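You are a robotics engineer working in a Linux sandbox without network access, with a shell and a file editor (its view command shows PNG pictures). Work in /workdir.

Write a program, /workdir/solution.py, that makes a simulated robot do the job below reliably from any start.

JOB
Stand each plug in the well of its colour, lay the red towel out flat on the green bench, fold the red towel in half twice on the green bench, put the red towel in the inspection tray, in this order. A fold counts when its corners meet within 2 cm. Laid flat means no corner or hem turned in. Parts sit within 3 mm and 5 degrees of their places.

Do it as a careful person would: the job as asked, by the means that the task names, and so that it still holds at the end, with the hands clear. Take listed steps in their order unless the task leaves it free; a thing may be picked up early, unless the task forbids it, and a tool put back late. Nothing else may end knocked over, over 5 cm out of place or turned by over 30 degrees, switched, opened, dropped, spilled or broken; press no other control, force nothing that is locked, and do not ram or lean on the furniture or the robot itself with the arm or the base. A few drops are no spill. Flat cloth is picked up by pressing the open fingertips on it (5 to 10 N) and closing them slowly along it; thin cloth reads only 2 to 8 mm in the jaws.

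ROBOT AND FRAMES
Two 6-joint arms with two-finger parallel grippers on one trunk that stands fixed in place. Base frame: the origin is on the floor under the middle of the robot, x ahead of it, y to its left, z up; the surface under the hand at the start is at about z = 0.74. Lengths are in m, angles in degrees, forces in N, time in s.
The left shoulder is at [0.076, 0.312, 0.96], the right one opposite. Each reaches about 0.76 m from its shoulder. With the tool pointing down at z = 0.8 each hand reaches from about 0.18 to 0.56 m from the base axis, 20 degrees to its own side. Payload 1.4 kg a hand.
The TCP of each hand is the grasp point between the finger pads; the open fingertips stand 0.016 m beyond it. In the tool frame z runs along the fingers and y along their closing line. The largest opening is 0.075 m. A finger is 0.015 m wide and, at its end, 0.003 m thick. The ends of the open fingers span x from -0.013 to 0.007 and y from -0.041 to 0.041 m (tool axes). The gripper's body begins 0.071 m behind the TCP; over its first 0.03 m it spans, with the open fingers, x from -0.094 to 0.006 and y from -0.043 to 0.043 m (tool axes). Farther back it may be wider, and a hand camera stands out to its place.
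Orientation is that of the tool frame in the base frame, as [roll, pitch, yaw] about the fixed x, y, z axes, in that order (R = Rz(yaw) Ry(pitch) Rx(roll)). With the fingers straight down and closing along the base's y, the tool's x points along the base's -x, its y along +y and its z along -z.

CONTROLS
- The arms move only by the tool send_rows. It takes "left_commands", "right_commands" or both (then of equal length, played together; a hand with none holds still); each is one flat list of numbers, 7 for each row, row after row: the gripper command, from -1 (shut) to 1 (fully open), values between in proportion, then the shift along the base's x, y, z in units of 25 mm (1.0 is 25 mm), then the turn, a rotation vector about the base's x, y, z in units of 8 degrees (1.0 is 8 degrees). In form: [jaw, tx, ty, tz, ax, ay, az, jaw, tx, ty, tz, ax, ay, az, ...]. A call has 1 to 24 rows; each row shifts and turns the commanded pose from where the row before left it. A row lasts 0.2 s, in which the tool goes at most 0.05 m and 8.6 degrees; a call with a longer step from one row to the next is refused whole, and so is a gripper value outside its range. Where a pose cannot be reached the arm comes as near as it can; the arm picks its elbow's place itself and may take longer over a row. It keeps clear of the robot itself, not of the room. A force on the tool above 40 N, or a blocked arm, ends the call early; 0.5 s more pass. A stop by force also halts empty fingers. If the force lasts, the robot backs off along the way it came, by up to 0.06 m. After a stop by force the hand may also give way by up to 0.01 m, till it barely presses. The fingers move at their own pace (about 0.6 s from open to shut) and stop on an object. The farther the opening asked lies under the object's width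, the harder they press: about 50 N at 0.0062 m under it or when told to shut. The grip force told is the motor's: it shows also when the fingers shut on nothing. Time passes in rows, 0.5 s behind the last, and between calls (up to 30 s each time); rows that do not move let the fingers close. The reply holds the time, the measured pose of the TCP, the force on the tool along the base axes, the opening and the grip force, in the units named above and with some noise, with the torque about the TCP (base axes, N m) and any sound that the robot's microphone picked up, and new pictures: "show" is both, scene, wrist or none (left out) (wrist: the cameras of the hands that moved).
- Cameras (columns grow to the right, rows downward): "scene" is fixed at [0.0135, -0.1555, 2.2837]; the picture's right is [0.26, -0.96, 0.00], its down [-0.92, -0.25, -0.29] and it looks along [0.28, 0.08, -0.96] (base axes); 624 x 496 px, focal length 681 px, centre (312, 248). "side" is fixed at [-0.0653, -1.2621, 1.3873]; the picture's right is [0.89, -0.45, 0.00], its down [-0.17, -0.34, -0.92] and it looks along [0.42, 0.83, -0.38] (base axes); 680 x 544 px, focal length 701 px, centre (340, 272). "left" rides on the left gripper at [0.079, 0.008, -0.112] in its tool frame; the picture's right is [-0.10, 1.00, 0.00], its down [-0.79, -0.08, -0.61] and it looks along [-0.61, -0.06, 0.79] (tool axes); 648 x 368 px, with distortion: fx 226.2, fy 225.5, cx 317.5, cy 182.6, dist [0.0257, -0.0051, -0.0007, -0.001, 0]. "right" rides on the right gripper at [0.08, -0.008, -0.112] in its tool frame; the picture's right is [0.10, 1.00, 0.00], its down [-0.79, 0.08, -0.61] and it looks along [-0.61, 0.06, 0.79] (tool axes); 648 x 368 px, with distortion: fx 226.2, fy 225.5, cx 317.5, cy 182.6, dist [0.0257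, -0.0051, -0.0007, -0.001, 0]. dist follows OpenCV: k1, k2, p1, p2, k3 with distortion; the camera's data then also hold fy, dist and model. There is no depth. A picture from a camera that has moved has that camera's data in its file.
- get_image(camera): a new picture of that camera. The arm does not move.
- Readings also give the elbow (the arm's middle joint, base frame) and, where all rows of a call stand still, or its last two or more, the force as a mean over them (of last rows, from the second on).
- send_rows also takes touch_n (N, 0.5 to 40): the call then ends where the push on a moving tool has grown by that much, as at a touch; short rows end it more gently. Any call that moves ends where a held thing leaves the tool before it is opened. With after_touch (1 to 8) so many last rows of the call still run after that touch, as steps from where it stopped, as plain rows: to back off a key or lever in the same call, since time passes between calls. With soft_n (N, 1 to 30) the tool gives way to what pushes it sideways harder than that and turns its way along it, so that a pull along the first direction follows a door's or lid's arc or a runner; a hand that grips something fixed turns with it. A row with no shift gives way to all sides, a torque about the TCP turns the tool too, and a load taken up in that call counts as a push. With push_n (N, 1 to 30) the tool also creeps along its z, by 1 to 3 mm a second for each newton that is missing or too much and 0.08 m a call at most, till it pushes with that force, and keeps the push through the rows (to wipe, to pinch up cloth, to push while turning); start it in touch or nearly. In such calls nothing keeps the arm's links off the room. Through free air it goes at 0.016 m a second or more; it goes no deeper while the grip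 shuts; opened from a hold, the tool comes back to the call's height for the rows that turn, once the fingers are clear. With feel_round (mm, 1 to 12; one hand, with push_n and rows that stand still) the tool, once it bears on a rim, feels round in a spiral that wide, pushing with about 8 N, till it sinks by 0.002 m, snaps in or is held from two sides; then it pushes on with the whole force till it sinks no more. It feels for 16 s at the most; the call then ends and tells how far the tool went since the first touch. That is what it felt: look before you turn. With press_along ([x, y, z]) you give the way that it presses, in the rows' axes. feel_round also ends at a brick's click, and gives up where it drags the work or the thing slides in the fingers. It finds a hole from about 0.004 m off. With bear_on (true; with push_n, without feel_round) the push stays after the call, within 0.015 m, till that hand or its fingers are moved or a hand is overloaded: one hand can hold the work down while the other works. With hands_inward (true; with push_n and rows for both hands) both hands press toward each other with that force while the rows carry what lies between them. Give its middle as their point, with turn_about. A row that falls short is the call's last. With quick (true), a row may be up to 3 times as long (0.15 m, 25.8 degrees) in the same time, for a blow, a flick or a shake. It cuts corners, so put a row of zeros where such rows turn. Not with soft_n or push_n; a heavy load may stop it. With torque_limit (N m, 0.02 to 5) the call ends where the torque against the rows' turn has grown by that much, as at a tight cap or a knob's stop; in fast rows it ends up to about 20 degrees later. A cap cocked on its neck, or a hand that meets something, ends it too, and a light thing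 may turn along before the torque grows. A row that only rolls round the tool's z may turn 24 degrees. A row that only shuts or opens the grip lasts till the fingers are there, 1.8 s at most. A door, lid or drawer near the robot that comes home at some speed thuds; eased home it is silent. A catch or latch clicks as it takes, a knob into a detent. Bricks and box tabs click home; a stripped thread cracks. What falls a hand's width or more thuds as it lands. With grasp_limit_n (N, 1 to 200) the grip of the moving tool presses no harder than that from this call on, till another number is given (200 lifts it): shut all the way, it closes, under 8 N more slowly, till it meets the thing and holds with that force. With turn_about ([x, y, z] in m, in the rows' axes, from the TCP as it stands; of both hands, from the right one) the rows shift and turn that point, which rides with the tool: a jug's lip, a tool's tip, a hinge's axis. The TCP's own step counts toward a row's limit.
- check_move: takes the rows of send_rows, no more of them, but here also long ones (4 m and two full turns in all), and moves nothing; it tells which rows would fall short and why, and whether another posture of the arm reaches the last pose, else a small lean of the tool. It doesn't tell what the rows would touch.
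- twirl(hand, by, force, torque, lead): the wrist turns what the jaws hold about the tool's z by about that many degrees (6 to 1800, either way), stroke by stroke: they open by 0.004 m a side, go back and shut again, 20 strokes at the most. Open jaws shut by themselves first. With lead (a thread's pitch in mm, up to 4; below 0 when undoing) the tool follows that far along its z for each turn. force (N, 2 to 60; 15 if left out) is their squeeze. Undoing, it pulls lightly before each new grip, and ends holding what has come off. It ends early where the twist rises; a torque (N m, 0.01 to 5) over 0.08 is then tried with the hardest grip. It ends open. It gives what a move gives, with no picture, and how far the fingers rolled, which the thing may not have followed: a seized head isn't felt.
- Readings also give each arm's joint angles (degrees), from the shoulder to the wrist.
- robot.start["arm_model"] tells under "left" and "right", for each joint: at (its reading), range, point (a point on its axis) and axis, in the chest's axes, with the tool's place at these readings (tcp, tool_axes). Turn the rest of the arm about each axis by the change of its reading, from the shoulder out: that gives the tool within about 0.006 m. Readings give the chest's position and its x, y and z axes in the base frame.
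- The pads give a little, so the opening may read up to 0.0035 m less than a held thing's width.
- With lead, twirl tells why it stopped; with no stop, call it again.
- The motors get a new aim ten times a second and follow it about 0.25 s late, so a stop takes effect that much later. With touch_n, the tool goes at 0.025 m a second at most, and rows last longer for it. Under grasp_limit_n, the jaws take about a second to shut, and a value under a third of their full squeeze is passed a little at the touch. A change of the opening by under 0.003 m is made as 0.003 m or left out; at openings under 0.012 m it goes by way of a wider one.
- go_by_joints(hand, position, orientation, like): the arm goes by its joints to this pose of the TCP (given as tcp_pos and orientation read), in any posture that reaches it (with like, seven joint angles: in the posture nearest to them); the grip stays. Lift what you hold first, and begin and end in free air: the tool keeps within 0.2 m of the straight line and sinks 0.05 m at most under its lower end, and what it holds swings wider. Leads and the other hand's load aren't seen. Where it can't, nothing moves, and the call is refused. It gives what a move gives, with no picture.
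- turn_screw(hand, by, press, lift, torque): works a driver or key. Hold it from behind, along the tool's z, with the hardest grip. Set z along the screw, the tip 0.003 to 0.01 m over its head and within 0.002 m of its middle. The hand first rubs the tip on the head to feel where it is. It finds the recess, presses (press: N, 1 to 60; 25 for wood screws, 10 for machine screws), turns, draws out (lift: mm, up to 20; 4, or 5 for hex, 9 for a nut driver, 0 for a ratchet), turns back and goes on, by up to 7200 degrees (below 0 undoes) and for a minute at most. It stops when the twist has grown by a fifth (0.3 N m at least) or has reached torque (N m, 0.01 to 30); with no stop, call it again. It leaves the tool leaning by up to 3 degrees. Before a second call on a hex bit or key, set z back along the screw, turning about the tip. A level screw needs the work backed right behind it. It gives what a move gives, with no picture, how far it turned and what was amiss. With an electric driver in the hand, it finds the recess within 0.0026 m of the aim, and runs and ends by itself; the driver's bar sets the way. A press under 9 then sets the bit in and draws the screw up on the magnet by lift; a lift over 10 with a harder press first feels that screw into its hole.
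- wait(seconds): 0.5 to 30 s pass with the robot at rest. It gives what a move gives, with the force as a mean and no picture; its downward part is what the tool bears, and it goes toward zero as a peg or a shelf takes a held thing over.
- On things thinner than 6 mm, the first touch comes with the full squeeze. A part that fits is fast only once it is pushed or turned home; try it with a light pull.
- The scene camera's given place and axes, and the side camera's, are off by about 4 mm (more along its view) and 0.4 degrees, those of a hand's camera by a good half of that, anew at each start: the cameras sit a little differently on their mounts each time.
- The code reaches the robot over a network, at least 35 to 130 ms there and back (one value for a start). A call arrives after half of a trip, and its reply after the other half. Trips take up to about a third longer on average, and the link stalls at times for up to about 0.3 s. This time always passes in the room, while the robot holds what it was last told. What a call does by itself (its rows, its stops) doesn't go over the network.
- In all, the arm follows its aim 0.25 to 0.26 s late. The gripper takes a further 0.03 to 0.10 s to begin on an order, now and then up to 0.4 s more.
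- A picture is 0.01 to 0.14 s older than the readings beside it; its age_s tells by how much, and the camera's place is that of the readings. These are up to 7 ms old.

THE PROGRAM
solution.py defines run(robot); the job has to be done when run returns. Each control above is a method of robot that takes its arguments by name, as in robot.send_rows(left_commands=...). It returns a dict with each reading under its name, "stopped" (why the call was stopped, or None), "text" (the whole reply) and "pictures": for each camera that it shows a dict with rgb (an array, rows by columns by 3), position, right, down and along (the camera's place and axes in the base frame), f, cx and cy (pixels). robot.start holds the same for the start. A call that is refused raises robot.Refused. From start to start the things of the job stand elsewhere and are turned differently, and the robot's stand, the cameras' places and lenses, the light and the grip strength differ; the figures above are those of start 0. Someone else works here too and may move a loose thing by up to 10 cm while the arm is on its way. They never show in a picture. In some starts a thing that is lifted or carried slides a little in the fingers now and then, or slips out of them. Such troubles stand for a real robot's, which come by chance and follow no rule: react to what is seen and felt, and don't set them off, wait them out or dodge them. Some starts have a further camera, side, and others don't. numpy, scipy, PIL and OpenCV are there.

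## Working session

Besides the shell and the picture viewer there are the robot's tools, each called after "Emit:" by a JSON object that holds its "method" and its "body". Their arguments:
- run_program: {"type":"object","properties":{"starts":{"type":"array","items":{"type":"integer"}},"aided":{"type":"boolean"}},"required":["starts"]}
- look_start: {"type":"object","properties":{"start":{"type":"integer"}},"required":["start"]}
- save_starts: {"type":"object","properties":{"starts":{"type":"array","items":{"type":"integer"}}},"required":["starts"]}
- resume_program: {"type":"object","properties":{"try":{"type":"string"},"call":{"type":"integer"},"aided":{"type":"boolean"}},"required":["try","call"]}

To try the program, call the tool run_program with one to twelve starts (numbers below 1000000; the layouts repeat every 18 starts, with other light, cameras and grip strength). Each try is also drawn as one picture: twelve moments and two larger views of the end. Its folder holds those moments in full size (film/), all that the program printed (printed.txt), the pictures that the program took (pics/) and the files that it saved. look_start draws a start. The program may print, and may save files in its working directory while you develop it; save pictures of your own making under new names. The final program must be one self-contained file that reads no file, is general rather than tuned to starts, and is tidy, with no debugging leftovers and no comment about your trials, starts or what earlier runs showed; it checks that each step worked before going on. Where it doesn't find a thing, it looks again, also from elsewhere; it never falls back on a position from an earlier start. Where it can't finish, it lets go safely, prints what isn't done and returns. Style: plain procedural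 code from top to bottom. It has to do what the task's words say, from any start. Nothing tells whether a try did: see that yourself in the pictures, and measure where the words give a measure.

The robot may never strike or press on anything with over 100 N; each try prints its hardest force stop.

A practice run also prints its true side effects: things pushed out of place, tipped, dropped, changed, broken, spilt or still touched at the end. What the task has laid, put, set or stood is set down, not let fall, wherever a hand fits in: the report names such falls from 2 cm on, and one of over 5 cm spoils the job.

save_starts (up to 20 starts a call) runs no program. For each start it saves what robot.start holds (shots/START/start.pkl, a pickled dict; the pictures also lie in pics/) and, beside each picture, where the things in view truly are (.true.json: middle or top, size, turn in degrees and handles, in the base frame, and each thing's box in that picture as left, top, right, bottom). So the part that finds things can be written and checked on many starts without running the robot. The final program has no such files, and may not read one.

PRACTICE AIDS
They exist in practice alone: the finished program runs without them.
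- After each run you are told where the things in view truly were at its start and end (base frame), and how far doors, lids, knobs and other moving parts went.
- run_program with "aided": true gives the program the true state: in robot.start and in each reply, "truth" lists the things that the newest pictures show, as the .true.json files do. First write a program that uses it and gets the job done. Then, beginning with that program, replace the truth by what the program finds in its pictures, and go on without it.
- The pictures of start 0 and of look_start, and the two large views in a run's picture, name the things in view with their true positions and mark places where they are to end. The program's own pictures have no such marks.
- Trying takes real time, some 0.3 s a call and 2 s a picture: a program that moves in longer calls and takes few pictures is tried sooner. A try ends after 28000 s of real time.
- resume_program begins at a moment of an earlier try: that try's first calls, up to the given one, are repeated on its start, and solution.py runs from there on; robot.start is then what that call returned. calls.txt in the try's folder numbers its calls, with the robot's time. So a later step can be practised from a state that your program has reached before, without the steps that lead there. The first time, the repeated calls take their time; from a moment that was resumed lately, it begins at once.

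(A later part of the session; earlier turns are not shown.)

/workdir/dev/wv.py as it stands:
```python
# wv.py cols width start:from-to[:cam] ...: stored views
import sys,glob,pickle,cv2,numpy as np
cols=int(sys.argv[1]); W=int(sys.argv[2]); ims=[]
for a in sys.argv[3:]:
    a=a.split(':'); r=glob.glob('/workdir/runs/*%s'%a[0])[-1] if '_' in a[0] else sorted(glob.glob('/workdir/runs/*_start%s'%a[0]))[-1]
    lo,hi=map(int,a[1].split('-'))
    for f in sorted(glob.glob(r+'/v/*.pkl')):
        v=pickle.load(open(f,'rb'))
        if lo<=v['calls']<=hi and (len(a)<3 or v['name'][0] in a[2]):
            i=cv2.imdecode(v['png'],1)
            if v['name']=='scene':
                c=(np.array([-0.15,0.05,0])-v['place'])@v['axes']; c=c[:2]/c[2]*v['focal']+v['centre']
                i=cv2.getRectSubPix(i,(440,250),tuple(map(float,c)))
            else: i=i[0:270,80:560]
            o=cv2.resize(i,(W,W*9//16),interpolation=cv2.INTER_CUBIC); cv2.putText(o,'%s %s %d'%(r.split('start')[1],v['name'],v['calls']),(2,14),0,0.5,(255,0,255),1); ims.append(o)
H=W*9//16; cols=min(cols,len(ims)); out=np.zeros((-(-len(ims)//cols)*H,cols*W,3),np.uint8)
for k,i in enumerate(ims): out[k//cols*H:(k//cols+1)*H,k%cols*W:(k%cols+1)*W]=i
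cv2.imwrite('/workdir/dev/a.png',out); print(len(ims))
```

```bash
cd /workdir; for s in 57 60 61 65; do echo == $s; awk '/CHECKPOINT f0/{p=1} /AGAIN/{p=0} p' runs/072_start$s/notes.txt | grep -v "wrong\|view\|CHECK\|slid\|SHAPE\|w 0.0[45]" | sed 's/np.float64//g; s/array//g; s/  */ /g; s/F \[[^]]*\] //; s/open [0-9.]* //' | cut -c1-190; done
```

```text
== 57
[204] FOLD 0 ((0.6773030704197827), [(([-0.158, 0.21 , 0. ]), -89, 0), (([-0.152, -0.114, 0. ]), 91, 0)])
[220] pinched left [-0.159 0.215 0.017] w 0.0025 26.9 [-0.159 0.215 0.001]
[220] pinched right [-0.152 -0.119 0.016] w 0.0025 27.2 [-0.152 -0.119 0. ]
[221] TOWEL pleat [-0.32 0.218 0.005 -0.313 -0.128 0.01 0.009 -0.123 0.007 0. 0.23 0.002] top 0.015 gaps [346. 474. 320. 322. 476. 353.]
[223] carried left [-0.011 0.223 0.203] w 0.0025 27.4 [0.001 0.223 0.192] -45.3981
[223] carried right [-0.012 -0.101 0.201] w 0.0025 27.1 [-0. -0.101 0.19 ] -45.5264
[224] TOWEL carried [-0.014 0.236 0.03 -0.011 -0.108 0.026 0.019 -0.112 0.034 0.01 0.235 0.036] top 0.201 gaps [344. 350. 25. 31. 344. 347.]
[226] carried left [-0.008 0.229 0.208] w 0.0025 27.3 [0.003 0.229 0.197] -46.5493
[226] carried right [-0.01 -0.107 0.21 ] w 0.0025 26.7 [ 0.002 -0.107 0.199] -46.2299
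[227] TOWEL carried [-0.006 0.234 0.034 -0.004 -0.113 0.033 0.034 -0.111 0.044 0.017 0.235 0.04 ] top 0.208 gaps [347. 347. 24. 40. 349. 346.]
[229] carried left [-0.247 0.225 0.023] w 0.0025 27.0 [-0.237 0.225 0.011] -38.9255
[229] carried right [-0.246 -0.105 0.024] w 0.0025 27.3 [-0.236 -0.105 0.011] -38.5404
[230] TOWEL carried [-0.079 0.236 0.004 -0.076 -0.115 0.004 -0.075 -0.114 0.017 -0.075 0.238 0.005] top 0.022 gaps [351. 350. 5. 13. 353. 352.]
[237] TOWEL look [-0.079 0.236 0.004 -0.076 -0.115 0.004 -0.075 -0.114 0.017 -0.075 0.238 0.005] top 0.017 gaps [351. 350. 5. 13. 353. 352.]
[260] TOWEL look [ 0.015 -0.01 0.003 -0.336 -0.029 0.004 -0.335 -0.03 0.017 0.017 -0.013 0.005] top 0.017 gaps [352. 351. 4. 13. 353. 353.]
[261] FOLD 1 ((5.713840487757602), [(([-0.165, 0.139, 0. ]), -87, 22), (([-0.158, -0.008, 0. ]), 93, 30)])
[276] pinched left [-0.164 0.137 0.019] w 0.0028 26.0 [-0.164 0.131 0.004]
[276] pinched right [-0.154 -0.004 0.018] w 0.0031 26.8 [-0.154 0.004 0.004]
[277] TOWEL pleat [ 0.005 -0.006 0.003 -0.31 -0.034 0.004 -0.306 -0.035 0.017 0.005 -0.009 0.005] top 0.026 gaps [316. 313. 4. 14. 316. 312.]
[283] TOWEL look [ 0.02 -0.004 0.003 -0.325 -0.032 0.004 -0.32 -0.033 0.018 0.021 -0.007 0.005] top 0.018 gaps [346. 342. 4. 15. 347. 342.]
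[284] FOLD 1 ((6.024715273732767), [(([-0.161, 0.141, 0. ]), -86, 22), (([-0.15 , -0.006, 0. ]), 94, 30)])
[300] pinched left [-0.16 0.139 0.018] w 0.0034 26.2 [-0.159 0.133 0.004]
[300] pinched right [-0.148 -0.002 0.018] w 0.0109 22.3 [-0.149 0.007 0.005]
[301] TOWEL pleat [ 0.006 0. 0.003 -0.3 -0.032 0.004 -0.294 -0.034 0.017 0.003 -0.003 0.004] top 0.028 gaps [308. 302. 4. 14. 304. 299.]
[307] TOWEL look [ 0.022 -0.003 0.003 -0.302 -0.032 0.004 -0.295 -0.034 0.018 0.019 -0.006 0.004] top 0.024 gaps [325. 319. 4. 16. 322. 316.]
[308] FOLD 1 ((6.366842599879043), [(([-0.151, 0.143, 0. ]), -85, 22), (([-0.138, -0.003, 0. ]), 95, 30)])
[324] pinched left [-0.15 0.14 0.018] w 0.004 27.6 [-0.15 0.134 0.003]
[324] pinched right [-0.137 0. 0.018] w 0.0043 26.0 [-0.137 0.008 0.004]
[325] TOWEL pleat [ 0.002 -0.005 0.003 -0.285 -0.035 0.004 -0.278 -0.036 0.017 -0.005 -0.009 0.004] top 0.031 gaps [289. 282. 8. 15. 281. 275.]
[327] carried left [-0.013 0.131 0.193] w 0.0037 27.7 [-0.003 0.125 0.183] -41.0918
[327] carried right [-0.014 -0.013 0.19 ] w 0.004 24.4 [-0.004 -0.006 0.18 ] -38.4184
[328] TOWEL carried [ 0.007 -0.023 0.03 0.002 -0.03 0.02 -0.016 -0.041 0.032 0.004 -0.037 0.058] top 0.198 gaps [13. 29. 31. 24. 39. 33.]
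[330] carried left [-0.005 0.13 0.201] w 0.0037 27.7 [0.006 0.125 0.191] -42.7589
[330] carried right [-0.007 -0.009 0.197] w 0.004 25.1 [ 0.003 -0.001 0.188] -39.4114
[331] TOWEL carried [ 0.021 -0.019 0.038 0.017 -0.026 0.028 0.003 -0.038 0.037 0.015 -0.035 0.067] top 0.206 gaps [13. 26. 34. 21. 40. 32.]
[333] carried left [-0.246 0.129 0.024] w 0.0037 27.6 [-0.237 0.123 0.013] -35.4415
[333] carried right [-0.245 -0.004 0.026] w 0.004 25.0 [-0.236 0.003 0.014] -31.7836
[334] TOWEL carried [-0.09 -0.025 0.014 -0.091 -0.031 0.007 -0.099 -0.039 0.001 -0.111 -0.036 0.009] top 0.033 gaps [ 9. 21. 24. 13. 21. 15.]
[341] TOWEL look [-0.089 -0.025 0.014 -0.09 -0.031 0.007 -0.098 -0.039 0.001 -0.109 -0.036 0.01 ] top 0.032 gaps [ 9. 21. 23. 13. 20. 15.]
[356] TOWEL look [0.002 0.054 0.014 0.008 0.052 0.007 0.014 0.042 0.001 0.008 0.032 0.01 ] top 0.031 gaps [ 9. 21. 23. 13. 20. 15.]
[367] pinched right [-0.121 -0.041 0.017] w 0.0109 47.9 [-0.121 -0.04 0.001]
[368] TOWEL pleat [0. 0.068 0.014 0.006 0.065 0.007 0.012 0.056 0.001 0.006 0.046 0.01 ] top 0.03 gaps [10. 21. 23. 12. 19. 15.]
[370] carried right [-0.102 -0.248 0.087] w 0.0087 38.6 [-0.101 -0.239 0.074] -34.4678
[371] TOWEL carried [-0.01 -0.113 0.005 -0.003 -0.112 0.003 0. -0.102 0.001 -0.001 -0.133 0.013] top 0.09 gaps [ 7. 15. 23. 11. 23. 33.]
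[372] carried right [-0.104 -0.349 0.034] w 0.0087 37.5 [-0.104 -0.34 0.021] -35.0757
[373] TOWEL carried [-0.016 -0.196 0.016 -0.01 -0.192 0.014 -0.006 -0.175 0.005 -0.006 -0.216 0.012] top 0.037 gaps [ 7. 26. 23. 20. 24. 42.]
[378] TOWEL look [-0.016 -0.196 0.016 -0.01 -0.192 0.013 -0.006 -0.174 0.005 -0.008 -0.219 0.013] top 0.035 gaps [ 8. 27. 25. 20. 27. 46.]
[379] IN TRAY True [ 8.62 19.68 0. ]
== 60
[193] FOLD 0 ((0.6811434918953871), [(([-0.148, 0.236, 0. ]), -90, 0), (([-0.151, -0.087, 0. ]), 90, 0)])
[208] pinched left [-0.149 0.239 0.017] w 0.0024 28.2 [-0.149 0.24 0.001]
[208] pinched right [-0.149 -0.09 0.019] w 0.0026 27.9 [-0.149 -0.091 0.003]
[209] TOWEL pleat [-0.304 0.244 0.015 0.015 0.251 0.001 0.01 -0.107 0.001 -0.291 -0.104 0.001] top 0.016 gaps [319. 471. 349. 358. 469. 301.]
[211] carried left [0.034 0.235 0.202] w 0.0024 27.9 [0.046 0.234 0.191] -45.7308
[211] carried right [ 0.03 -0.089 0.203] w 0.0026 28.3 [ 0.042 -0.089 0.192] -45.1459
[212] TOWEL carried [ 0.04 0.247 0.029 0.056 0.242 0.034 0.069 -0.111 0.047 0.045 -0.099 0.03 ] top 0.201 gaps [ 17. 360. 346. 353. 341. 32.]
[214] carried left [0.034 0.238 0.208] w 0.0024 28.6 [0.046 0.238 0.197] -46.4707
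[214] carried right [ 0.036 -0.092 0.207] w 0.0026 27.6 [ 0.047 -0.092 0.196] -46.3777
[215] TOWEL carried [ 0.04 0.249 0.034 0.052 0.243 0.04 0.063 -0.111 0.051 0.054 -0.098 0.033] top 0.206 gaps [ 15. 361. 347. 354. 341. 24.]
[217] carried left [-0.201 0.233 0.026] w 0.0024 27.8 [-0.191 0.235 0.013] -35.9634
[217] carried right [-0.202 -0.09 0.025] w 0.0026 27.8 [-0.192 -0.09 0.013] -38.5142
[218] TOWEL carried [-0.029 0.253 0.001 -0.026 0.247 0.006 -0.034 -0.11 0.001 -0.024 -0.1 0.005] top 0.025 gaps [ 8. 363. 353. 357. 347. 15.]
[225] TOWEL look [-0.029 0.253 0.001 -0.026 0.247 0.006 -0.034 -0.11 0.001 -0.023 -0.1 0.005] top 0.015 gaps [ 8. 363. 353. 357. 347. 15.]
[244] TOWEL look [ 0.037 -0.004 0.001 0.03 -0.007 0.005 -0.324 0.011 0.001 -0.314 -0.001 0.005] top 0.016 gaps [ 9. 361. 351. 354. 344. 16.]
[245] FOLD 1 ((7.302642003828603), [(([-0.142, 0.154, 0. ]), -91, 12), (([-0.144, 0.005, 0. ]), 89, 38)])
[257] pinched left [-0.141 0.151 0.018] w 0.0034 29.2 [-0.141 0.148 0.002]
[257] pinched right [-0.14 0.009 0.019] w 0.0035 27.9 [-0.14 0.02 0.007]
[258] TOWEL pleat [ 0.019 0.009 0.001 0. 0.002 0.004 -0.293 0.016 0.001 -0.287 0.005 0.005] top 0.031 gaps [ 20. 312. 306. 293. 287. 13.]
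[260] carried left [0.031 0.143 0.187] w 0.0034 28.2 [0.042 0.139 0.176] -44.1004
[260] carried right [ 0.031 -0.004 0.182] w 0.0035 27.6 [0.04 0.006 0.173] -35.8164
[261] TOWEL carried [ 0.056 0.002 0.012 0.065 -0.015 0.044 0.046 0.017 0.006 0.047 0.006 0.007] top 0.191 gaps [37. 19. 11. 53. 46. 11.]
[263] carried left [0.038 0.144 0.193] w 0.0034 28.7 [0.049 0.14 0.182] -45.0276
[263] carried right [0.038 0.003 0.191] w 0.0035 27.4 [0.048 0.013 0.182] -34.8794
[264] TOWEL carried [ 0.056 0.005 0.021 0.067 -0.012 0.057 0.051 0.016 0.014 0.054 0.007 0.015] top 0.196 gaps [41. 14. 7. 54. 48. 10.]
[266] carried left [-0.203 0.142 0.024] w 0.0034 29.3 [-0.194 0.139 0.012] -37.6632
[266] carried right [-0.198 0.009 0.027] w 0.0035 27.0 [-0.19 0.017 0.016] -28.44
[267] TOWEL carried [-0.017 0.015 0.002 -0.047 -0.003 0.001 -0.028 0.023 0.001 -0.018 0.019 0.001] top 0.033 gaps [35. 14. 4. 32. 36. 11.]
[274] TOWEL look [-0.016 0.015 0.002 -0.045 -0.003 0.001 -0.027 0.023 0.001 -0.017 0.02 0.001] top 0.024 gaps [34. 14. 5. 32. 36. 10.]
[289] TOWEL look [-0.007 0.08 0.002 0.007 0.049 0.001 -0.016 0.071 0.001 -0.011 0.08 0.001] top 0.024 gaps [34. 13. 4. 32. 36. 10.]
[298] pinched right [-0.099 -0.053 0.018] w 0.007 45.0 [-0.1 -0.052 0.002]
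[299] TOWEL pleat [-0.01 0.09 0.002 0.001 0.058 0.003 -0.019 0.081 0.001 -0.015 0.089 0.001] top 0.032 gaps [34. 13. 5. 31. 35. 9.]
[301] carried right [-0.102 -0.25 0.089] w 0.0056 36.3 [-0.102 -0.241 0.076] -35.0819
[302] TOWEL carried [-0.006 -0.119 0.004 0.001 -0.147 0.019 -0.016 -0.117 0.001 -0.011 -0.116 0.002] top 0.099 gaps [33. 11. 6. 39. 37. 5.]
[303] carried right [-0.105 -0.353 0.032] w 0.0056 36.6 [-0.106 -0.344 0.019] -35.0127
[304] TOWEL carried [-0.009 -0.204 0.006 -0.003 -0.235 0.007 -0.02 -0.193 0.005 -0.013 -0.2 0.005] top 0.041 gaps [32. 16. 6. 45. 36. 10.]
[309] TOWEL look [-0.417 -0.402 0.097 -0.399 -0.422 0.133 -0.415 -0.391 0.083 -0.418 -0.398 0.092] top 0.279 gaps [45. 18. 6. 61. 51. 12.]
[318] IN TRAY False [-183.005 46.488 0. ]
== 61
[161] FOLD 0 ((1.239621292679787), [(([-0.173, 0.204, 0. ]), 88, 0), (([-0.183, -0.118, 0. ]), 88, 12)])
[175] pinched left [-0.174 0.201 0.016] w 0.0025 26.8 [-0.174 0.2 0. ]
[175] pinched right [-0.183 -0.115 0.014] w 0.0022 26.8 [-0.183 -0.111 -0.001]
[176] TOWEL pleat [-0.331 0.227 0.006 -0.331 -0.126 0.015 -0.024 -0.139 0.005 -0.012 0.216 0.001] top 0.019 gaps [353. 478. 319. 307. 468. 355.]
[178] carried left [-0.064 0.217 0.201] w 0.0025 27.4 [-0.053 0.217 0.19 ] -45.1115
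[178] carried right [-0.061 -0.097 0.2 ] w 0.0022 25.8 [-0.05 -0.094 0.189] -44.0774
[179] TOWEL carried [-0.068 0.237 0.028 -0.071 -0.112 0.037 -0.043 -0.118 0.034 -0.052 0.234 0.034] top 0.201 gaps [349. 356. 17. 29. 347. 352.]
[181] carried left [-0.06 0.215 0.209] w 0.0025 27.3 [-0.048 0.215 0.198] -46.5567
[181] carried right [-0.06 -0.097 0.209] w 0.0022 26.7 [-0.049 -0.093 0.199] -45.5468
[182] TOWEL carried [-0.063 0.237 0.037 -0.07 -0.111 0.045 -0.04 -0.118 0.045 -0.047 0.233 0.043] top 0.211 gaps [348. 356. 18. 31. 345. 351.]
[184] carried left [-0.297 0.216 0.024] w 0.0025 26.7 [-0.287 0.216 0.011] -38.3935
[184] carried right [-0.296 -0.1 0.024] w 0.0022 26.7 [-0.287 -0.097 0.012] -37.2729
[185] TOWEL carried [-0.157 0.234 0.001 -0.152 -0.118 0.001 -0.123 -0.121 0.004 -0.128 0.234 0.001] top 0.023 gaps [352. 357. 29. 29. 353. 355.]
[192] TOWEL look [-0.157 0.234 0.001 -0.152 -0.117 0.001 -0.123 -0.121 0.004 -0.128 0.234 0.001] top 0.008 gaps [351. 357. 29. 29. 352. 355.]
[212] TOWEL look [ 0.015 0.019 0.001 -0.336 -0.009 0.001 -0.337 -0.037 0.005 0.015 -0.011 0.001] top 0.011 gaps [352. 356. 30. 28. 351. 353.]
[213] FOLD 1 ((8.525367289266704), [(([-0.174, 0.136, 0. ]), -85, 22), (([-0.16 , -0.011, 0. ]), 95, 38)])
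[226] pinched left [-0.173 0.135 0.018] w 0.0028 27.7 [-0.172 0.129 0.003]
[226] pinched right [-0.155 -0.003 0.012] w 0.0025 27.1 [-0.156 0.007 0. ]
[227] TOWEL pleat [ 0.004 0.025 0.001 -0.314 -0.008 0.001 -0.313 -0.037 0.004 0.004 -0.004 0.001] top 0.029 gaps [320. 323. 29. 29. 318. 319.]
[234] TOWEL look [ 0.014 0.024 0.001 -0.329 -0.005 0.001 -0.329 -0.034 0.005 0.014 -0.006 0.001] top 0.011 gaps [344. 348. 30. 29. 343. 344.]
[235] FOLD 1 ((8.546011594585831), [(([-0.173, 0.142, 0. ]), -84, 22), (([-0.157, -0.005, 0. ]), 96, 38)])
[250] pinched left [-0.173 0.142 0.018] w 0.0034 26.8 [-0.172 0.136 0.003]
[250] pinched right [-0.15 0.002 0.012] w 0.0025 26.2 [-0.151 0.012 -0. ]
[251] TOWEL pleat [ 0. 0.033 0.001 -0.308 0.003 0.001 -0.302 -0.028 0.005 -0.001 0.003 0.001] top 0.029 gaps [309. 308. 30. 32. 307. 303.]
[258] TOWEL look [ 0.017 0.033 0.001 -0.324 0.002 0.001 -0.318 -0.029 0.005 0.016 0.004 0.001] top 0.015 gaps [342. 341. 29. 32. 340. 336.]
[259] FOLD 1 ((11.985098978302604), [(([-0.168, 0.148, 0. ]), -84, 22), (([-0.153, 0.003, 0. ]), 96, 38)])
[274] pinched left [-0.168 0.146 0.018] w 0.0031 27.5 [-0.167 0.14 0.003]
[274] pinched right [-0.15 0.009 0.012] w 0.0031 26.3 [-0.151 0.019 0. ]
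[275] TOWEL pleat [ 0. 0.038 0.001 -0.296 0.006 0.001 -0.294 -0.024 0.005 -0.007 0.007 0.001] top 0.033 gaps [298. 300. 32. 30. 289. 289.]
[277] carried left [-0.064 0.132 0.193] w 0.0031 26.1 [-0.053 0.126 0.183] -41.3788
[277] carried right [-0.062 -0.015 0.184] w 0.0031 25.9 [-0.052 -0.006 0.174] -35.7964
[278] TOWEL carried [-0.074 0.109 0.001 -0.103 0.101 0.001 -0.072 -0.023 0.033 -0.047 -0.02 0.038] top 0.201 gaps [ 30. 136. 137. 132. 138. 26.]
[280] carried left [-0.059 0.132 0.199] w 0.0031 26.7 [-0.048 0.126 0.188] -42.7133
[280] carried right [-0.058 -0.006 0.198] w 0.0031 25.7 [-0.049 0.004 0.189] -35.6463
[281] TOWEL carried [-0.054 0.123 0.001 -0.085 0.121 0.001 -0.055 -0.024 0.047 -0.05 -0.02 0.056] top 0.207 gaps [ 31. 154. 153. 155. 155. 11.]
[283] carried left [-0.292 0.129 0.027] w 0.0031 27.0 [-0.285 0.123 0.014] -27.922
[283] carried right [-0.299 -0.003 0.021] w 0.0031 25.1 [-0.291 0.006 0.01 ] -29.314
[284] TOWEL carried [-0.089 0.097 0.001 -0.162 0.118 0.001 -0.154 -0.034 0.001 -0.157 -0.024 0.003] top 0.036 gaps [ 76. 146. 139. 152. 142. 11.]
[293] TOWEL look [-0.091 0.096 0.001 -0.162 0.118 0.001 -0.153 -0.034 0.001 -0.167 -0.033 0.003] top 0.031 gaps [ 74. 144. 150. 152. 151. 14.]
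== 65
[186] FOLD 0 ((0.7661158827156763), [(([-0.149, 0.227, 0. ]), -91, 0), (([-0.152, -0.096, 0. ]), 89, 0)])
[202] pinched left [-0.148 0.231 0.017] w 0.0025 23.9 [-0.148 0.231 0.001]
[202] pinched right [-0.152 -0.101 0.017] w 0.0025 24.1 [-0.152 -0.101 0.001]
[203] TOWEL pleat [ 0.01 -0.113 0.001 -0.308 -0.111 0.001 -0.308 0.24 0.009 0.014 0.244 0.002] top 0.016 gaps [318. 475. 357. 351. 479. 322.]
[205] carried left [-0.054 0.223 0.201] w 0.0025 24.2 [-0.042 0.223 0.19 ] -45.3581
[205] carried right [-0.055 -0.101 0.2 ] w 0.0025 24.2 [-0.044 -0.1 0.189] -45.054
[206] TOWEL carried [-0.044 -0.113 0.033 -0.043 -0.113 0.028 -0.051 0.233 0.026 -0.031 0.239 0.033] top 0.199 gaps [ 5. 346. 352. 346. 352. 22.]
[208] carried left [-0.053 0.227 0.207] w 0.0025 24.4 [-0.041 0.227 0.196] -46.6804
[208] carried right [-0.053 -0.103 0.207] w 0.0025 24.6 [-0.041 -0.103 0.196] -46.5523
[209] TOWEL carried [-0.041 -0.113 0.04 -0.039 -0.113 0.035 -0.048 0.233 0.031 -0.029 0.24 0.039] top 0.205 gaps [ 5. 346. 353. 346. 353. 22.]
[211] carried left [-0.289 0.226 0.025] w 0.0025 24.0 [-0.279 0.226 0.012] -38.7413
[211] carried right [-0.289 -0.102 0.026] w 0.0025 24.0 [-0.279 -0.102 0.013] -38.2344
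[212] TOWEL carried [-0.116 -0.114 0.006 -0.121 -0.114 0.004 -0.121 0.237 0.001 -0.118 0.242 0.006] top 0.022 gaps [ 5. 351. 356. 351. 356. 8.]
[219] TOWEL look [-0.116 -0.114 0.006 -0.121 -0.114 0.004 -0.121 0.237 0.001 -0.118 0.242 0.005] top 0.01 gaps [ 5. 351. 356. 351. 356. 7.]
[239] TOWEL look [-0.336 -0.03 0.006 -0.335 -0.027 0.004 0.016 -0.019 0.001 0.021 -0.022 0.004] top 0.008 gaps [ 4. 352. 357. 351. 356. 7.]
[240] FOLD 1 ((6.126113602797418), [(([-0.162, 0.137, 0. ]), -89, 22), (([-0.159, -0.011, 0. ]), 91, 30)])
[254] pinched left [-0.161 0.135 0.018] w 0.0035 26.4 [-0.161 0.129 0.004]
[254] pinched right [-0.156 -0.009 0.018] w 0.004 27.9 [-0.156 -0.001 0.004]
[255] TOWEL pleat [-0.313 -0.034 0.005 -0.314 -0.03 0.003 0.006 -0.016 0.001 0.008 -0.019 0.004] top 0.022 gaps [ 5. 320. 321. 320. 322. 5.]
[257] carried left [-0.056 0.134 0.202] w 0.0035 26.7 [-0.045 0.128 0.191] -41.1572
[257] carried right [-0.057 -0.012 0.198] w 0.0037 26.5 [-0.047 -0.004 0.188] -38.4982
[258] TOWEL carried [-0.055 -0.025 0.026 -0.055 -0.016 0.023 -0.042 -0.017 0.024 -0.024 -0.026 0.031] top 0.202 gaps [ 9. 15. 31. 13. 34. 21.]
[260] carried left [-0.053 0.134 0.204] w 0.0035 26.5 [-0.042 0.128 0.193] -42.6678
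[260] carried right [-0.049 -0.008 0.205] w 0.0037 26.6 [-0.039 0. 0.196] -39.1405
[261] TOWEL carried [-0.051 -0.031 0.035 -0.048 -0.021 0.033 -0.037 -0.018 0.034 -0.014 -0.03 0.042] top 0.206 gaps [11. 19. 38. 11. 36. 27.]
[263] carried left [-0.288 0.131 0.026] w 0.0035 26.0 [-0.279 0.126 0.014] -36.2009
[263] carried right [-0.284 -0.005 0.026] w 0.0037 26.7 [-0.276 0.003 0.015] -30.5724
[264] TOWEL carried [-0.124 -0.025 0.002 -0.116 -0.018 0.001 -0.109 -0.017 0.001 -0.112 -0.022 0.008] top 0.025 gaps [11. 17. 14. 7. 9. 9.]
[271] TOWEL look [-0.124 -0.025 0.002 -0.116 -0.018 0.001 -0.11 -0.017 0.001 -0.112 -0.022 0.009] top 0.024 gaps [11. 16. 14. 6. 10. 10.]
[285] TOWEL look [0.013 0.034 0.002 0.009 0.044 0.001 0.01 0.05 0.001 0.014 0.046 0.01 ] top 0.024 gaps [11. 16. 14. 6. 10. 11.]
[296] pinched right [-0.114 -0.045 0.017] w 0.0053 9.6 [-0.114 -0.044 0.001]
[297] TOWEL pleat [0.006 0.048 0.002 0.002 0.058 0.001 0.002 0.063 0.001 0.005 0.058 0.01 ] top 0.032 gaps [11. 16. 13. 5. 9. 11.]
[299] carried right [-0.1 -0.247 0.087] w 0.0035 58.6 [-0.1 -0.238 0.073] -34.3341
[300] TOWEL carried [-0.006 -0.118 0.001 -0.012 -0.114 0.001 -0.012 -0.114 0.003 -0.008 -0.123 0.011] top 0.096 gaps [ 7. 7. 11. 2. 14. 13.]
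[301] carried right [-0.102 -0.349 0.033] w 0.0035 57.7 [-0.101 -0.34 0.019] -33.7114
[302] TOWEL carried [-0.009 -0.194 0.005 -0.013 -0.195 0.007 -0.012 -0.198 0.008 -0.008 -0.211 0.014] top 0.045 gaps [ 5. 6. 19. 3. 18. 15.]
[307] TOWEL look [-0.009 -0.194 0.005 -0.013 -0.195 0.007 -0.012 -0.198 0.008 -0.008 -0.21 0.015] top 0.039 gaps [ 5. 6. 19. 3. 18. 14.]
[308] IN TRAY True [3.327 6.36 0. ]
```

```bash
cd /workdir; for s in 57 60 61 65; do ls runs/072_start$s/pics | grep -c side; done; grep CHECK runs/072_start65/notes.txt | tail -7; python3 dev/wv.py 3 440 072_start65:270-308 072_start57:340-380:r
```

```text
58
50
60
50
[184] CHECKPOINT s184 call 184 clock 329.7
[186] CHECKPOINT f0 call 186 clock 329.7
[220] CHECKPOINT f1 call 220 clock 387.6
[240] CHECKPOINT f2 call 240 clock 422.3
[272] CHECKPOINT f3 call 272 clock 486.6
[286] CHECKPOINT f4 call 286 clock 510.3
[308] CHECKPOINT end call 308 clock 543.4
7
```

View /workdir/dev/a.png

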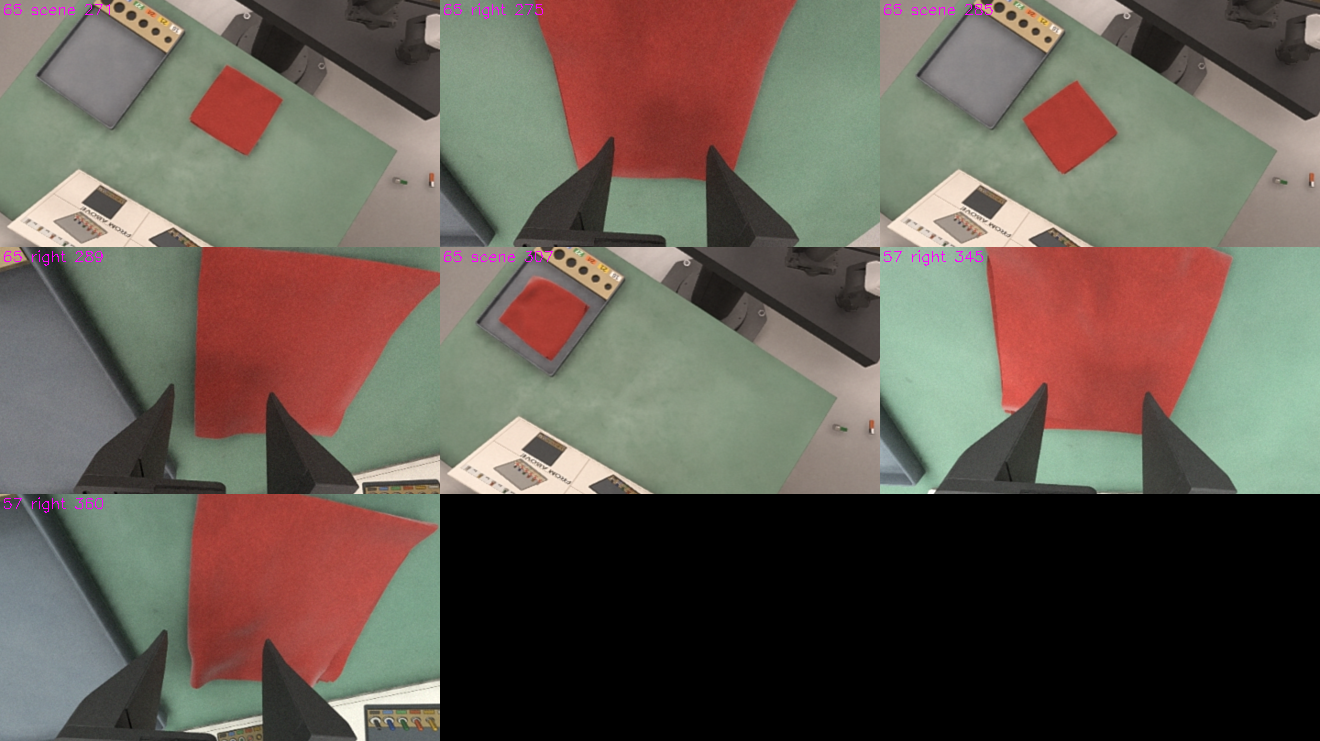

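```bash
cd /workdir && wc -l src/* && cat src/76_fold.py
```

```text
    77 src/00_head.py
   136 src/10_geometry.py
   102 src/20_arm.py
   205 src/30_views.py
   225 src/40_motion.py
   199 src/50_calibrate.py
   181 src/55_handles.py
   121 src/60_plugs.py
   283 src/62_plug_moves.py
   218 src/70_cloth_moves.py
   152 src/72_outline.py
   194 src/74_spread.py
   177 src/75_slide.py
   189 src/76_fold.py
    49 src/90_run.py
  2508 total


# ---------------------------------------------------------------- folding the towel and putting it away

# For each fold and for the way into the tray: how wide the jaws begin, their squeeze, the least and the most that
# they read with all layers flat between them, and how far inside the edge the pleat is taken.
PLEATS = (Record(opening=0.042, squeeze=25, least=0.0012, most=0.02, inset=0.014, shift=0.002, slack=0.002, lean=0, creep=0.0, dip=0.0),
          Record(opening=0.072, squeeze=25, least=0.003, most=0.008, inset=0.013, shift=0.001, slack=0.004, lean=36, creep=0.0, dip=0.0),
          Record(opening=0.056, squeeze=200, least=0.003, most=0.03, inset=0.014, along=False, short=0.026, high=0.08, low=0.018, creep=0.5, dip=0.08, slack=0.0))
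LAY_TILT = np.radians(46)


def pleat_holds(job, around, hand, point, closing, pleat, least_lean=0, facing=None):
    """Ways to pinch up a pleat across a line through a point, with all leans that will do."""
    spot = Record(point=point, closing=heading(closing), facing=heading(closing if facing is None else facing), opening=pleat.opening, cost=0.0)
    holds = [hold for lean in (0, 12, 22, 30, 38, 46, 54) if lean >= least_lean for hold in pinch_holds(job, around, hand, [spot], [lean])]
    return [Record(**{**vars(hold), "axes": dipped(hold.axes, closing, pleat.dip)}) for hold in holds]


def hold_pose(hold):
    return ground_place(hold.point, hold.axes), hold.axes


def carry_keys(holds, way, stops, tilt, slack):
    """Keys that lift a pleat to the first stop's height, turn it square to a way, and lead its middle through the stops.
    The fingers tilt to point back along the way. Two hands leave some slack between them."""
    turned = rotation(EZ * wrapped(2 * (heading(way) - holds[0].facing)) / 2)
    tips = [hold_pose(hold)[0] + TIP * hold.axes[:, 2] for hold in holds]
    middle, keys = np.mean(tips, 0), {}
    for hold, point in zip(holds, tips):
        aside = at_height(point - middle - slack / 2 * unit(point - middle), 0.0)
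        keys[hold.hand] = [(at_height(middle + aside, height), hold.axes) for height in (0.04, stops[0][2])]
        keys[hold.hand] += [(stop + turned @ aside, rotation(np.cross(EZ, way) * tilt) @ turned @ hold.axes) for stop in stops]
    return keys


def best_carry(job, choices, way, stops, tilt=0.0, slack=0.0):
    """The best plan to lead a pleat through stops, from choices of holds for one hand or for both; or None."""
    plans = []
    for holds in choices:
        keys = carry_keys(holds, way, stops, tilt, slack)
        strain = sum(ramp(reach(job, hand, point - TIP * axes[:, 2], axes), 6, -30) for hand in keys for point, axes in keys[hand][1::2])
        balls = [arm_balls(job, hold.hand, motor_joints(job, hold.hand, *hold_pose(hold)), hold.opening) for hold in holds]
        gap = arm_gap(*balls) if len(balls) == 2 else 1.0
        if gap > 0.008:
            plans.append(Record(cost=sum(hold.cost for hold in holds) + 6 * strain + 4 * ramp(gap, 0.025, 0.008),
                                holds=holds, way=way, keys=keys, starts={hold.hand: hold_pose(hold) for hold in holds}))
    for plan in sorted(plans, key=lambda plan: plan.cost)[:40]:
        plan.paths = tip_paths(job, plan.keys, plan.starts)
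        if plan.paths:
            return plan
    return None


def take_pleats(job, towel, plan, pleat):
    """Pinch up the pleats of a plan gently, which keeps their layers in place. If a pleat lacks a layer or has jammed,
    they are smoothed out again. True if the pleats are held."""
    poses = approach(job, towel, plan.starts, pleat.opening)
    if not poses:
        return False
    creeps = {hold.hand: pleat.creep * direction(hold.closing) for hold in plan.holds}
    press(job, poses, FIRM_PUSH)
    rub(job, creeps, 0.0, pleat.squeeze)
    side_shot(job, True); towel_truth(job, "pleat"); [job.robot.get_image(camera=hand) for hand in poses if DEV.wrist]  #DEV
    if all(pleat.least < job.reply[hand + "_grip_width"] < (pleat.most if hand == "right" else 0.03) for hand in poses):
        return True
    rub(job, creeps, pleat.opening)
    return False


def carry(job, plan, smooth=None):
    """Lift the pleats that the hands hold, lead them along a plan's paths and let go."""
    hands, across = list(plan.paths), np.cross(EZ, direction(plan.holds[0].closing))
    offsets = {hand: (pose(job, hand)[0] - plan.starts[hand][0]) @ across * across for hand in hands}
    heights = np.array([place[2] + TIP * axes[2, 2] for place, axes in plan.paths[hands[0]]])
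    tops = np.flatnonzero((heights[:-1] > heights.max() - 0.002) & (np.diff(heights) < -0.002)) + 1
    for part, rest in zip(map(slice, [0, *tops], [*tops, None]), [5] * len(tops) + [1]):
        pursue(job, {hand: [(place + offsets[hand], axes) for place, axes in plan.paths[hand][part]] for hand in hands}, speed=0.08, rest=rest)
        [state(job, hand, "  carried", tip(job, hand), np.degrees(np.arcsin(pose(job, hand)[1][:, 2] @ plan.way))) for hand in hands]  #DEV
        side_shot(job, True); towel_truth(job, "carried")  #DEV
    if smooth:
        send(job, {hand: [[jaw(job, hand), 0, 0, 0, 0, 0, 0]] * 5 for hand in hands}, push_n=FIRM_PUSH, press_along=[0, 0, -1])
        rub(job, dict.fromkeys(hands, -smooth.creep * plan.way), smooth.opening + 0.01)
        return go_vertically(job, hands[0], 0.07)
    set_jaws(job, hands, 0.016, rows=2)
    ends = {hand: pose(job, hand) for hand in hands}
    move(job, {hand: [(place + 0.02 * plan.way + up * EZ, axes) for up in (0.012, 0.07)] for hand, (place, axes) in ends.items()}, speed=0.06)


def fold_sides(towel, folds):
    """The two sides whose middles the next fold joins, the left one first."""
    sides = sides_of(towel)
    first = 1 if folds == 0 or sides[1].span + sides[3].span > sides[0].span + sides[2].span else 0
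    return sorted(sides[first::2], key=lambda side: side.inward[1])


def plan_fold(job, towel, folds, pleat=None):
    """Both hands lift the towel by the line of the fold, so that it hangs in half, and lay it down toward the robot."""
    around, pleat, sides = surroundings(job), pleat or PLEATS[folds], fold_sides(towel, folds)
    ahead = unit(np.cross(sides[0].tip - sides[1].tip, EZ))
    choices = itertools.product(*(pleat_holds(job, around, hand, side.tip + pleat.inset * side.inward + pleat.shift * ahead, ahead, pleat, pleat.lean * (hand == "right"))
                                  for hand, side in zip(HANDS, sides)))
    end = np.array([max(between_arms(job)[0] + 0.255, -0.29), towel_home(job)[1], 0.0])
    depth = (TOWEL_SIDE - pleat.opening) / 2 + 0.006
    brush = ((0.24, depth + 0.035), (0.24, depth + 0.008), (0.03, depth - 0.016), (0.03, depth + 0.035))
    stops = brush + ((0.24, depth + 0.035), (0.24, depth + 0.006), (0.15, depth - 0.020), (0.035, 0.022), (0.0, 0.012))
    return best_carry(job, choices, -EX, [at_height(end + to_go * EX, height) for to_go, height in stops], LAY_TILT, pleat.slack)


def plan_turn(job, towel):
    """Plan to turn the half towel so that its long sides lie to the left and the right, with the hems at the right."""
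    ends = fold_sides(towel, 0)
    points = {hand: end.tip + 0.06 * end.inward for hand, end in zip(HANDS, ends)}
    square, middle = wrapped(np.pi / 2 - heading(ends[0].tip - ends[1].tip)), (ends[0].tip + ends[1].tip) / 2
    plans = (plan_slide(job, points, middle, [(towel_home(job) - 0.01 * EX, square - turn)]) for turn in np.radians([90, 75, 60]))
    return next(filter(None, plans), None)


def plan_entry(job, towel):
    """Plan to bring the folded towel beside the tray, with its last fold, the near side, toward that."""
    near, _, far, _ = sides_of(towel)
    way = rotation(EZ * job.rack[2]) @ -EY
    entry = in_rack(job.rack, [TRAY_AHEAD, TRAY_HALF + 0.07, 0.0]) - TOWEL_SIDE / 4 * way
    middle, turn = (near.tip + far.tip) / 2, wrapped(heading(-way) - heading(near.inward))
    plans = [plan_slide(job, {hand: middle}, middle, [(entry - 0.03 * way, turn), (entry, turn)]) for hand in HANDS]
    return min(filter(None, plans), key=lambda plan: plan.cost, default=None)


def plan_tray(job, towel):
    """One hand takes the folded edge that faces the tray, and draws the towel in over the rim."""
    around, pleat, side = surroundings(job), PLEATS[2], sides_of(towel)[1]
    way, depth = rotation(EZ * job.rack[2]) @ -EY, 2 * (towel.middle - side.tip) @ side.inward
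    end = in_rack(job.rack, [TRAY_AHEAD, 0.0, 0.0]) + (depth / 2 - pleat.short) * way
    stops = [at_height(end - back * way, z) for back, z in ((0.22, pleat.high), (0.10, pleat.high), (0.03, 0.045), (0.0, 0.028), (0.0, pleat.low))]
    closing = np.cross(EZ, side.inward) if pleat.along else side.inward
    choices = [[hold] for hand in HANDS for hold in pleat_holds(job, around, hand, side.tip + pleat.inset * side.inward, closing, pleat, 0, side.inward)]
    return best_carry(job, choices, way, stops, np.radians(30))


def is_in_tray(job, towel):
    local = (towel.outline - in_rack(job.rack, [TRAY_AHEAD, 0.0, 0.0])) @ rotation(EZ * job.rack[2])
    return np.abs(local).max() < TRAY_HALF + 0.004


def fold(job, towel, folds, attempt):
    pleat = Record(**{**vars(PLEATS[folds]), "opening": min(0.074, PLEATS[folds].opening + 0.007 * attempt * folds * np.sign(0.06 - PLEATS[folds].opening))})
    plan = plan_fold(job, towel, folds, pleat)
    note("FOLD", folds, plan and (plan.cost, [(h.point, round(np.degrees(wrapped(h.yaw))), round(np.degrees(np.arccos(min(1, -h.axes[2, 2]))))) for h in plan.holds]))  #DEV
    if plan is None:
        raise Trouble("the towel cannot be folded where it lies")
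    if not take_pleats(job, towel, plan, pleat):
        return False
    carry(job, plan)
    return True


def draw_into_tray(job, towel):
    plan = plan_tray(job, towel)
    if plan is None:
        raise Trouble("the towel cannot be drawn into the tray from where it lies")
    if not take_pleats(job, towel, plan, PLEATS[2]):
        return False
    carry(job, plan)
    return True


def fold_and_put_away(job, first=0):
    """From flat, go through the steps for as long as the towel keeps the shape that it should have. True if it ends in the tray."""
    steps = [(0, lambda towel: fold(job, towel, 0, attempt)),
             (1, lambda towel: slide(job, towel, plan_turn(job, towel))),
             (1, lambda towel: fold(job, towel, 1, attempt)),
             (2, lambda towel: slide(job, towel, plan_entry(job, towel))),
             (2, lambda towel: draw_into_tray(job, towel))]
    for index, (folds, step) in list(enumerate(steps))[first:DEV.last]:
        for attempt in range(4):
            towel = find_towel(job)
            checkpoint(job, "f%d" % index)  #DEV
            if folds and not has_shape(towel, folds) and not (DEV.force and about_right(towel, folds)):
                return False
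            done = step(towel)
            let_go(job)
            if done:
                break
        else:
            return False
    towel = find_towel(job)
    checkpoint(job, "end")  #DEV
    note("IN TRAY", is_in_tray(job, towel), (towel.middle - in_rack(job.rack, [TRAY_AHEAD, 0.0, 0.0])) * 1000)  #DEV
    return (has_shape(towel, 2) and is_in_tray(job, towel)) or DEV.force
```

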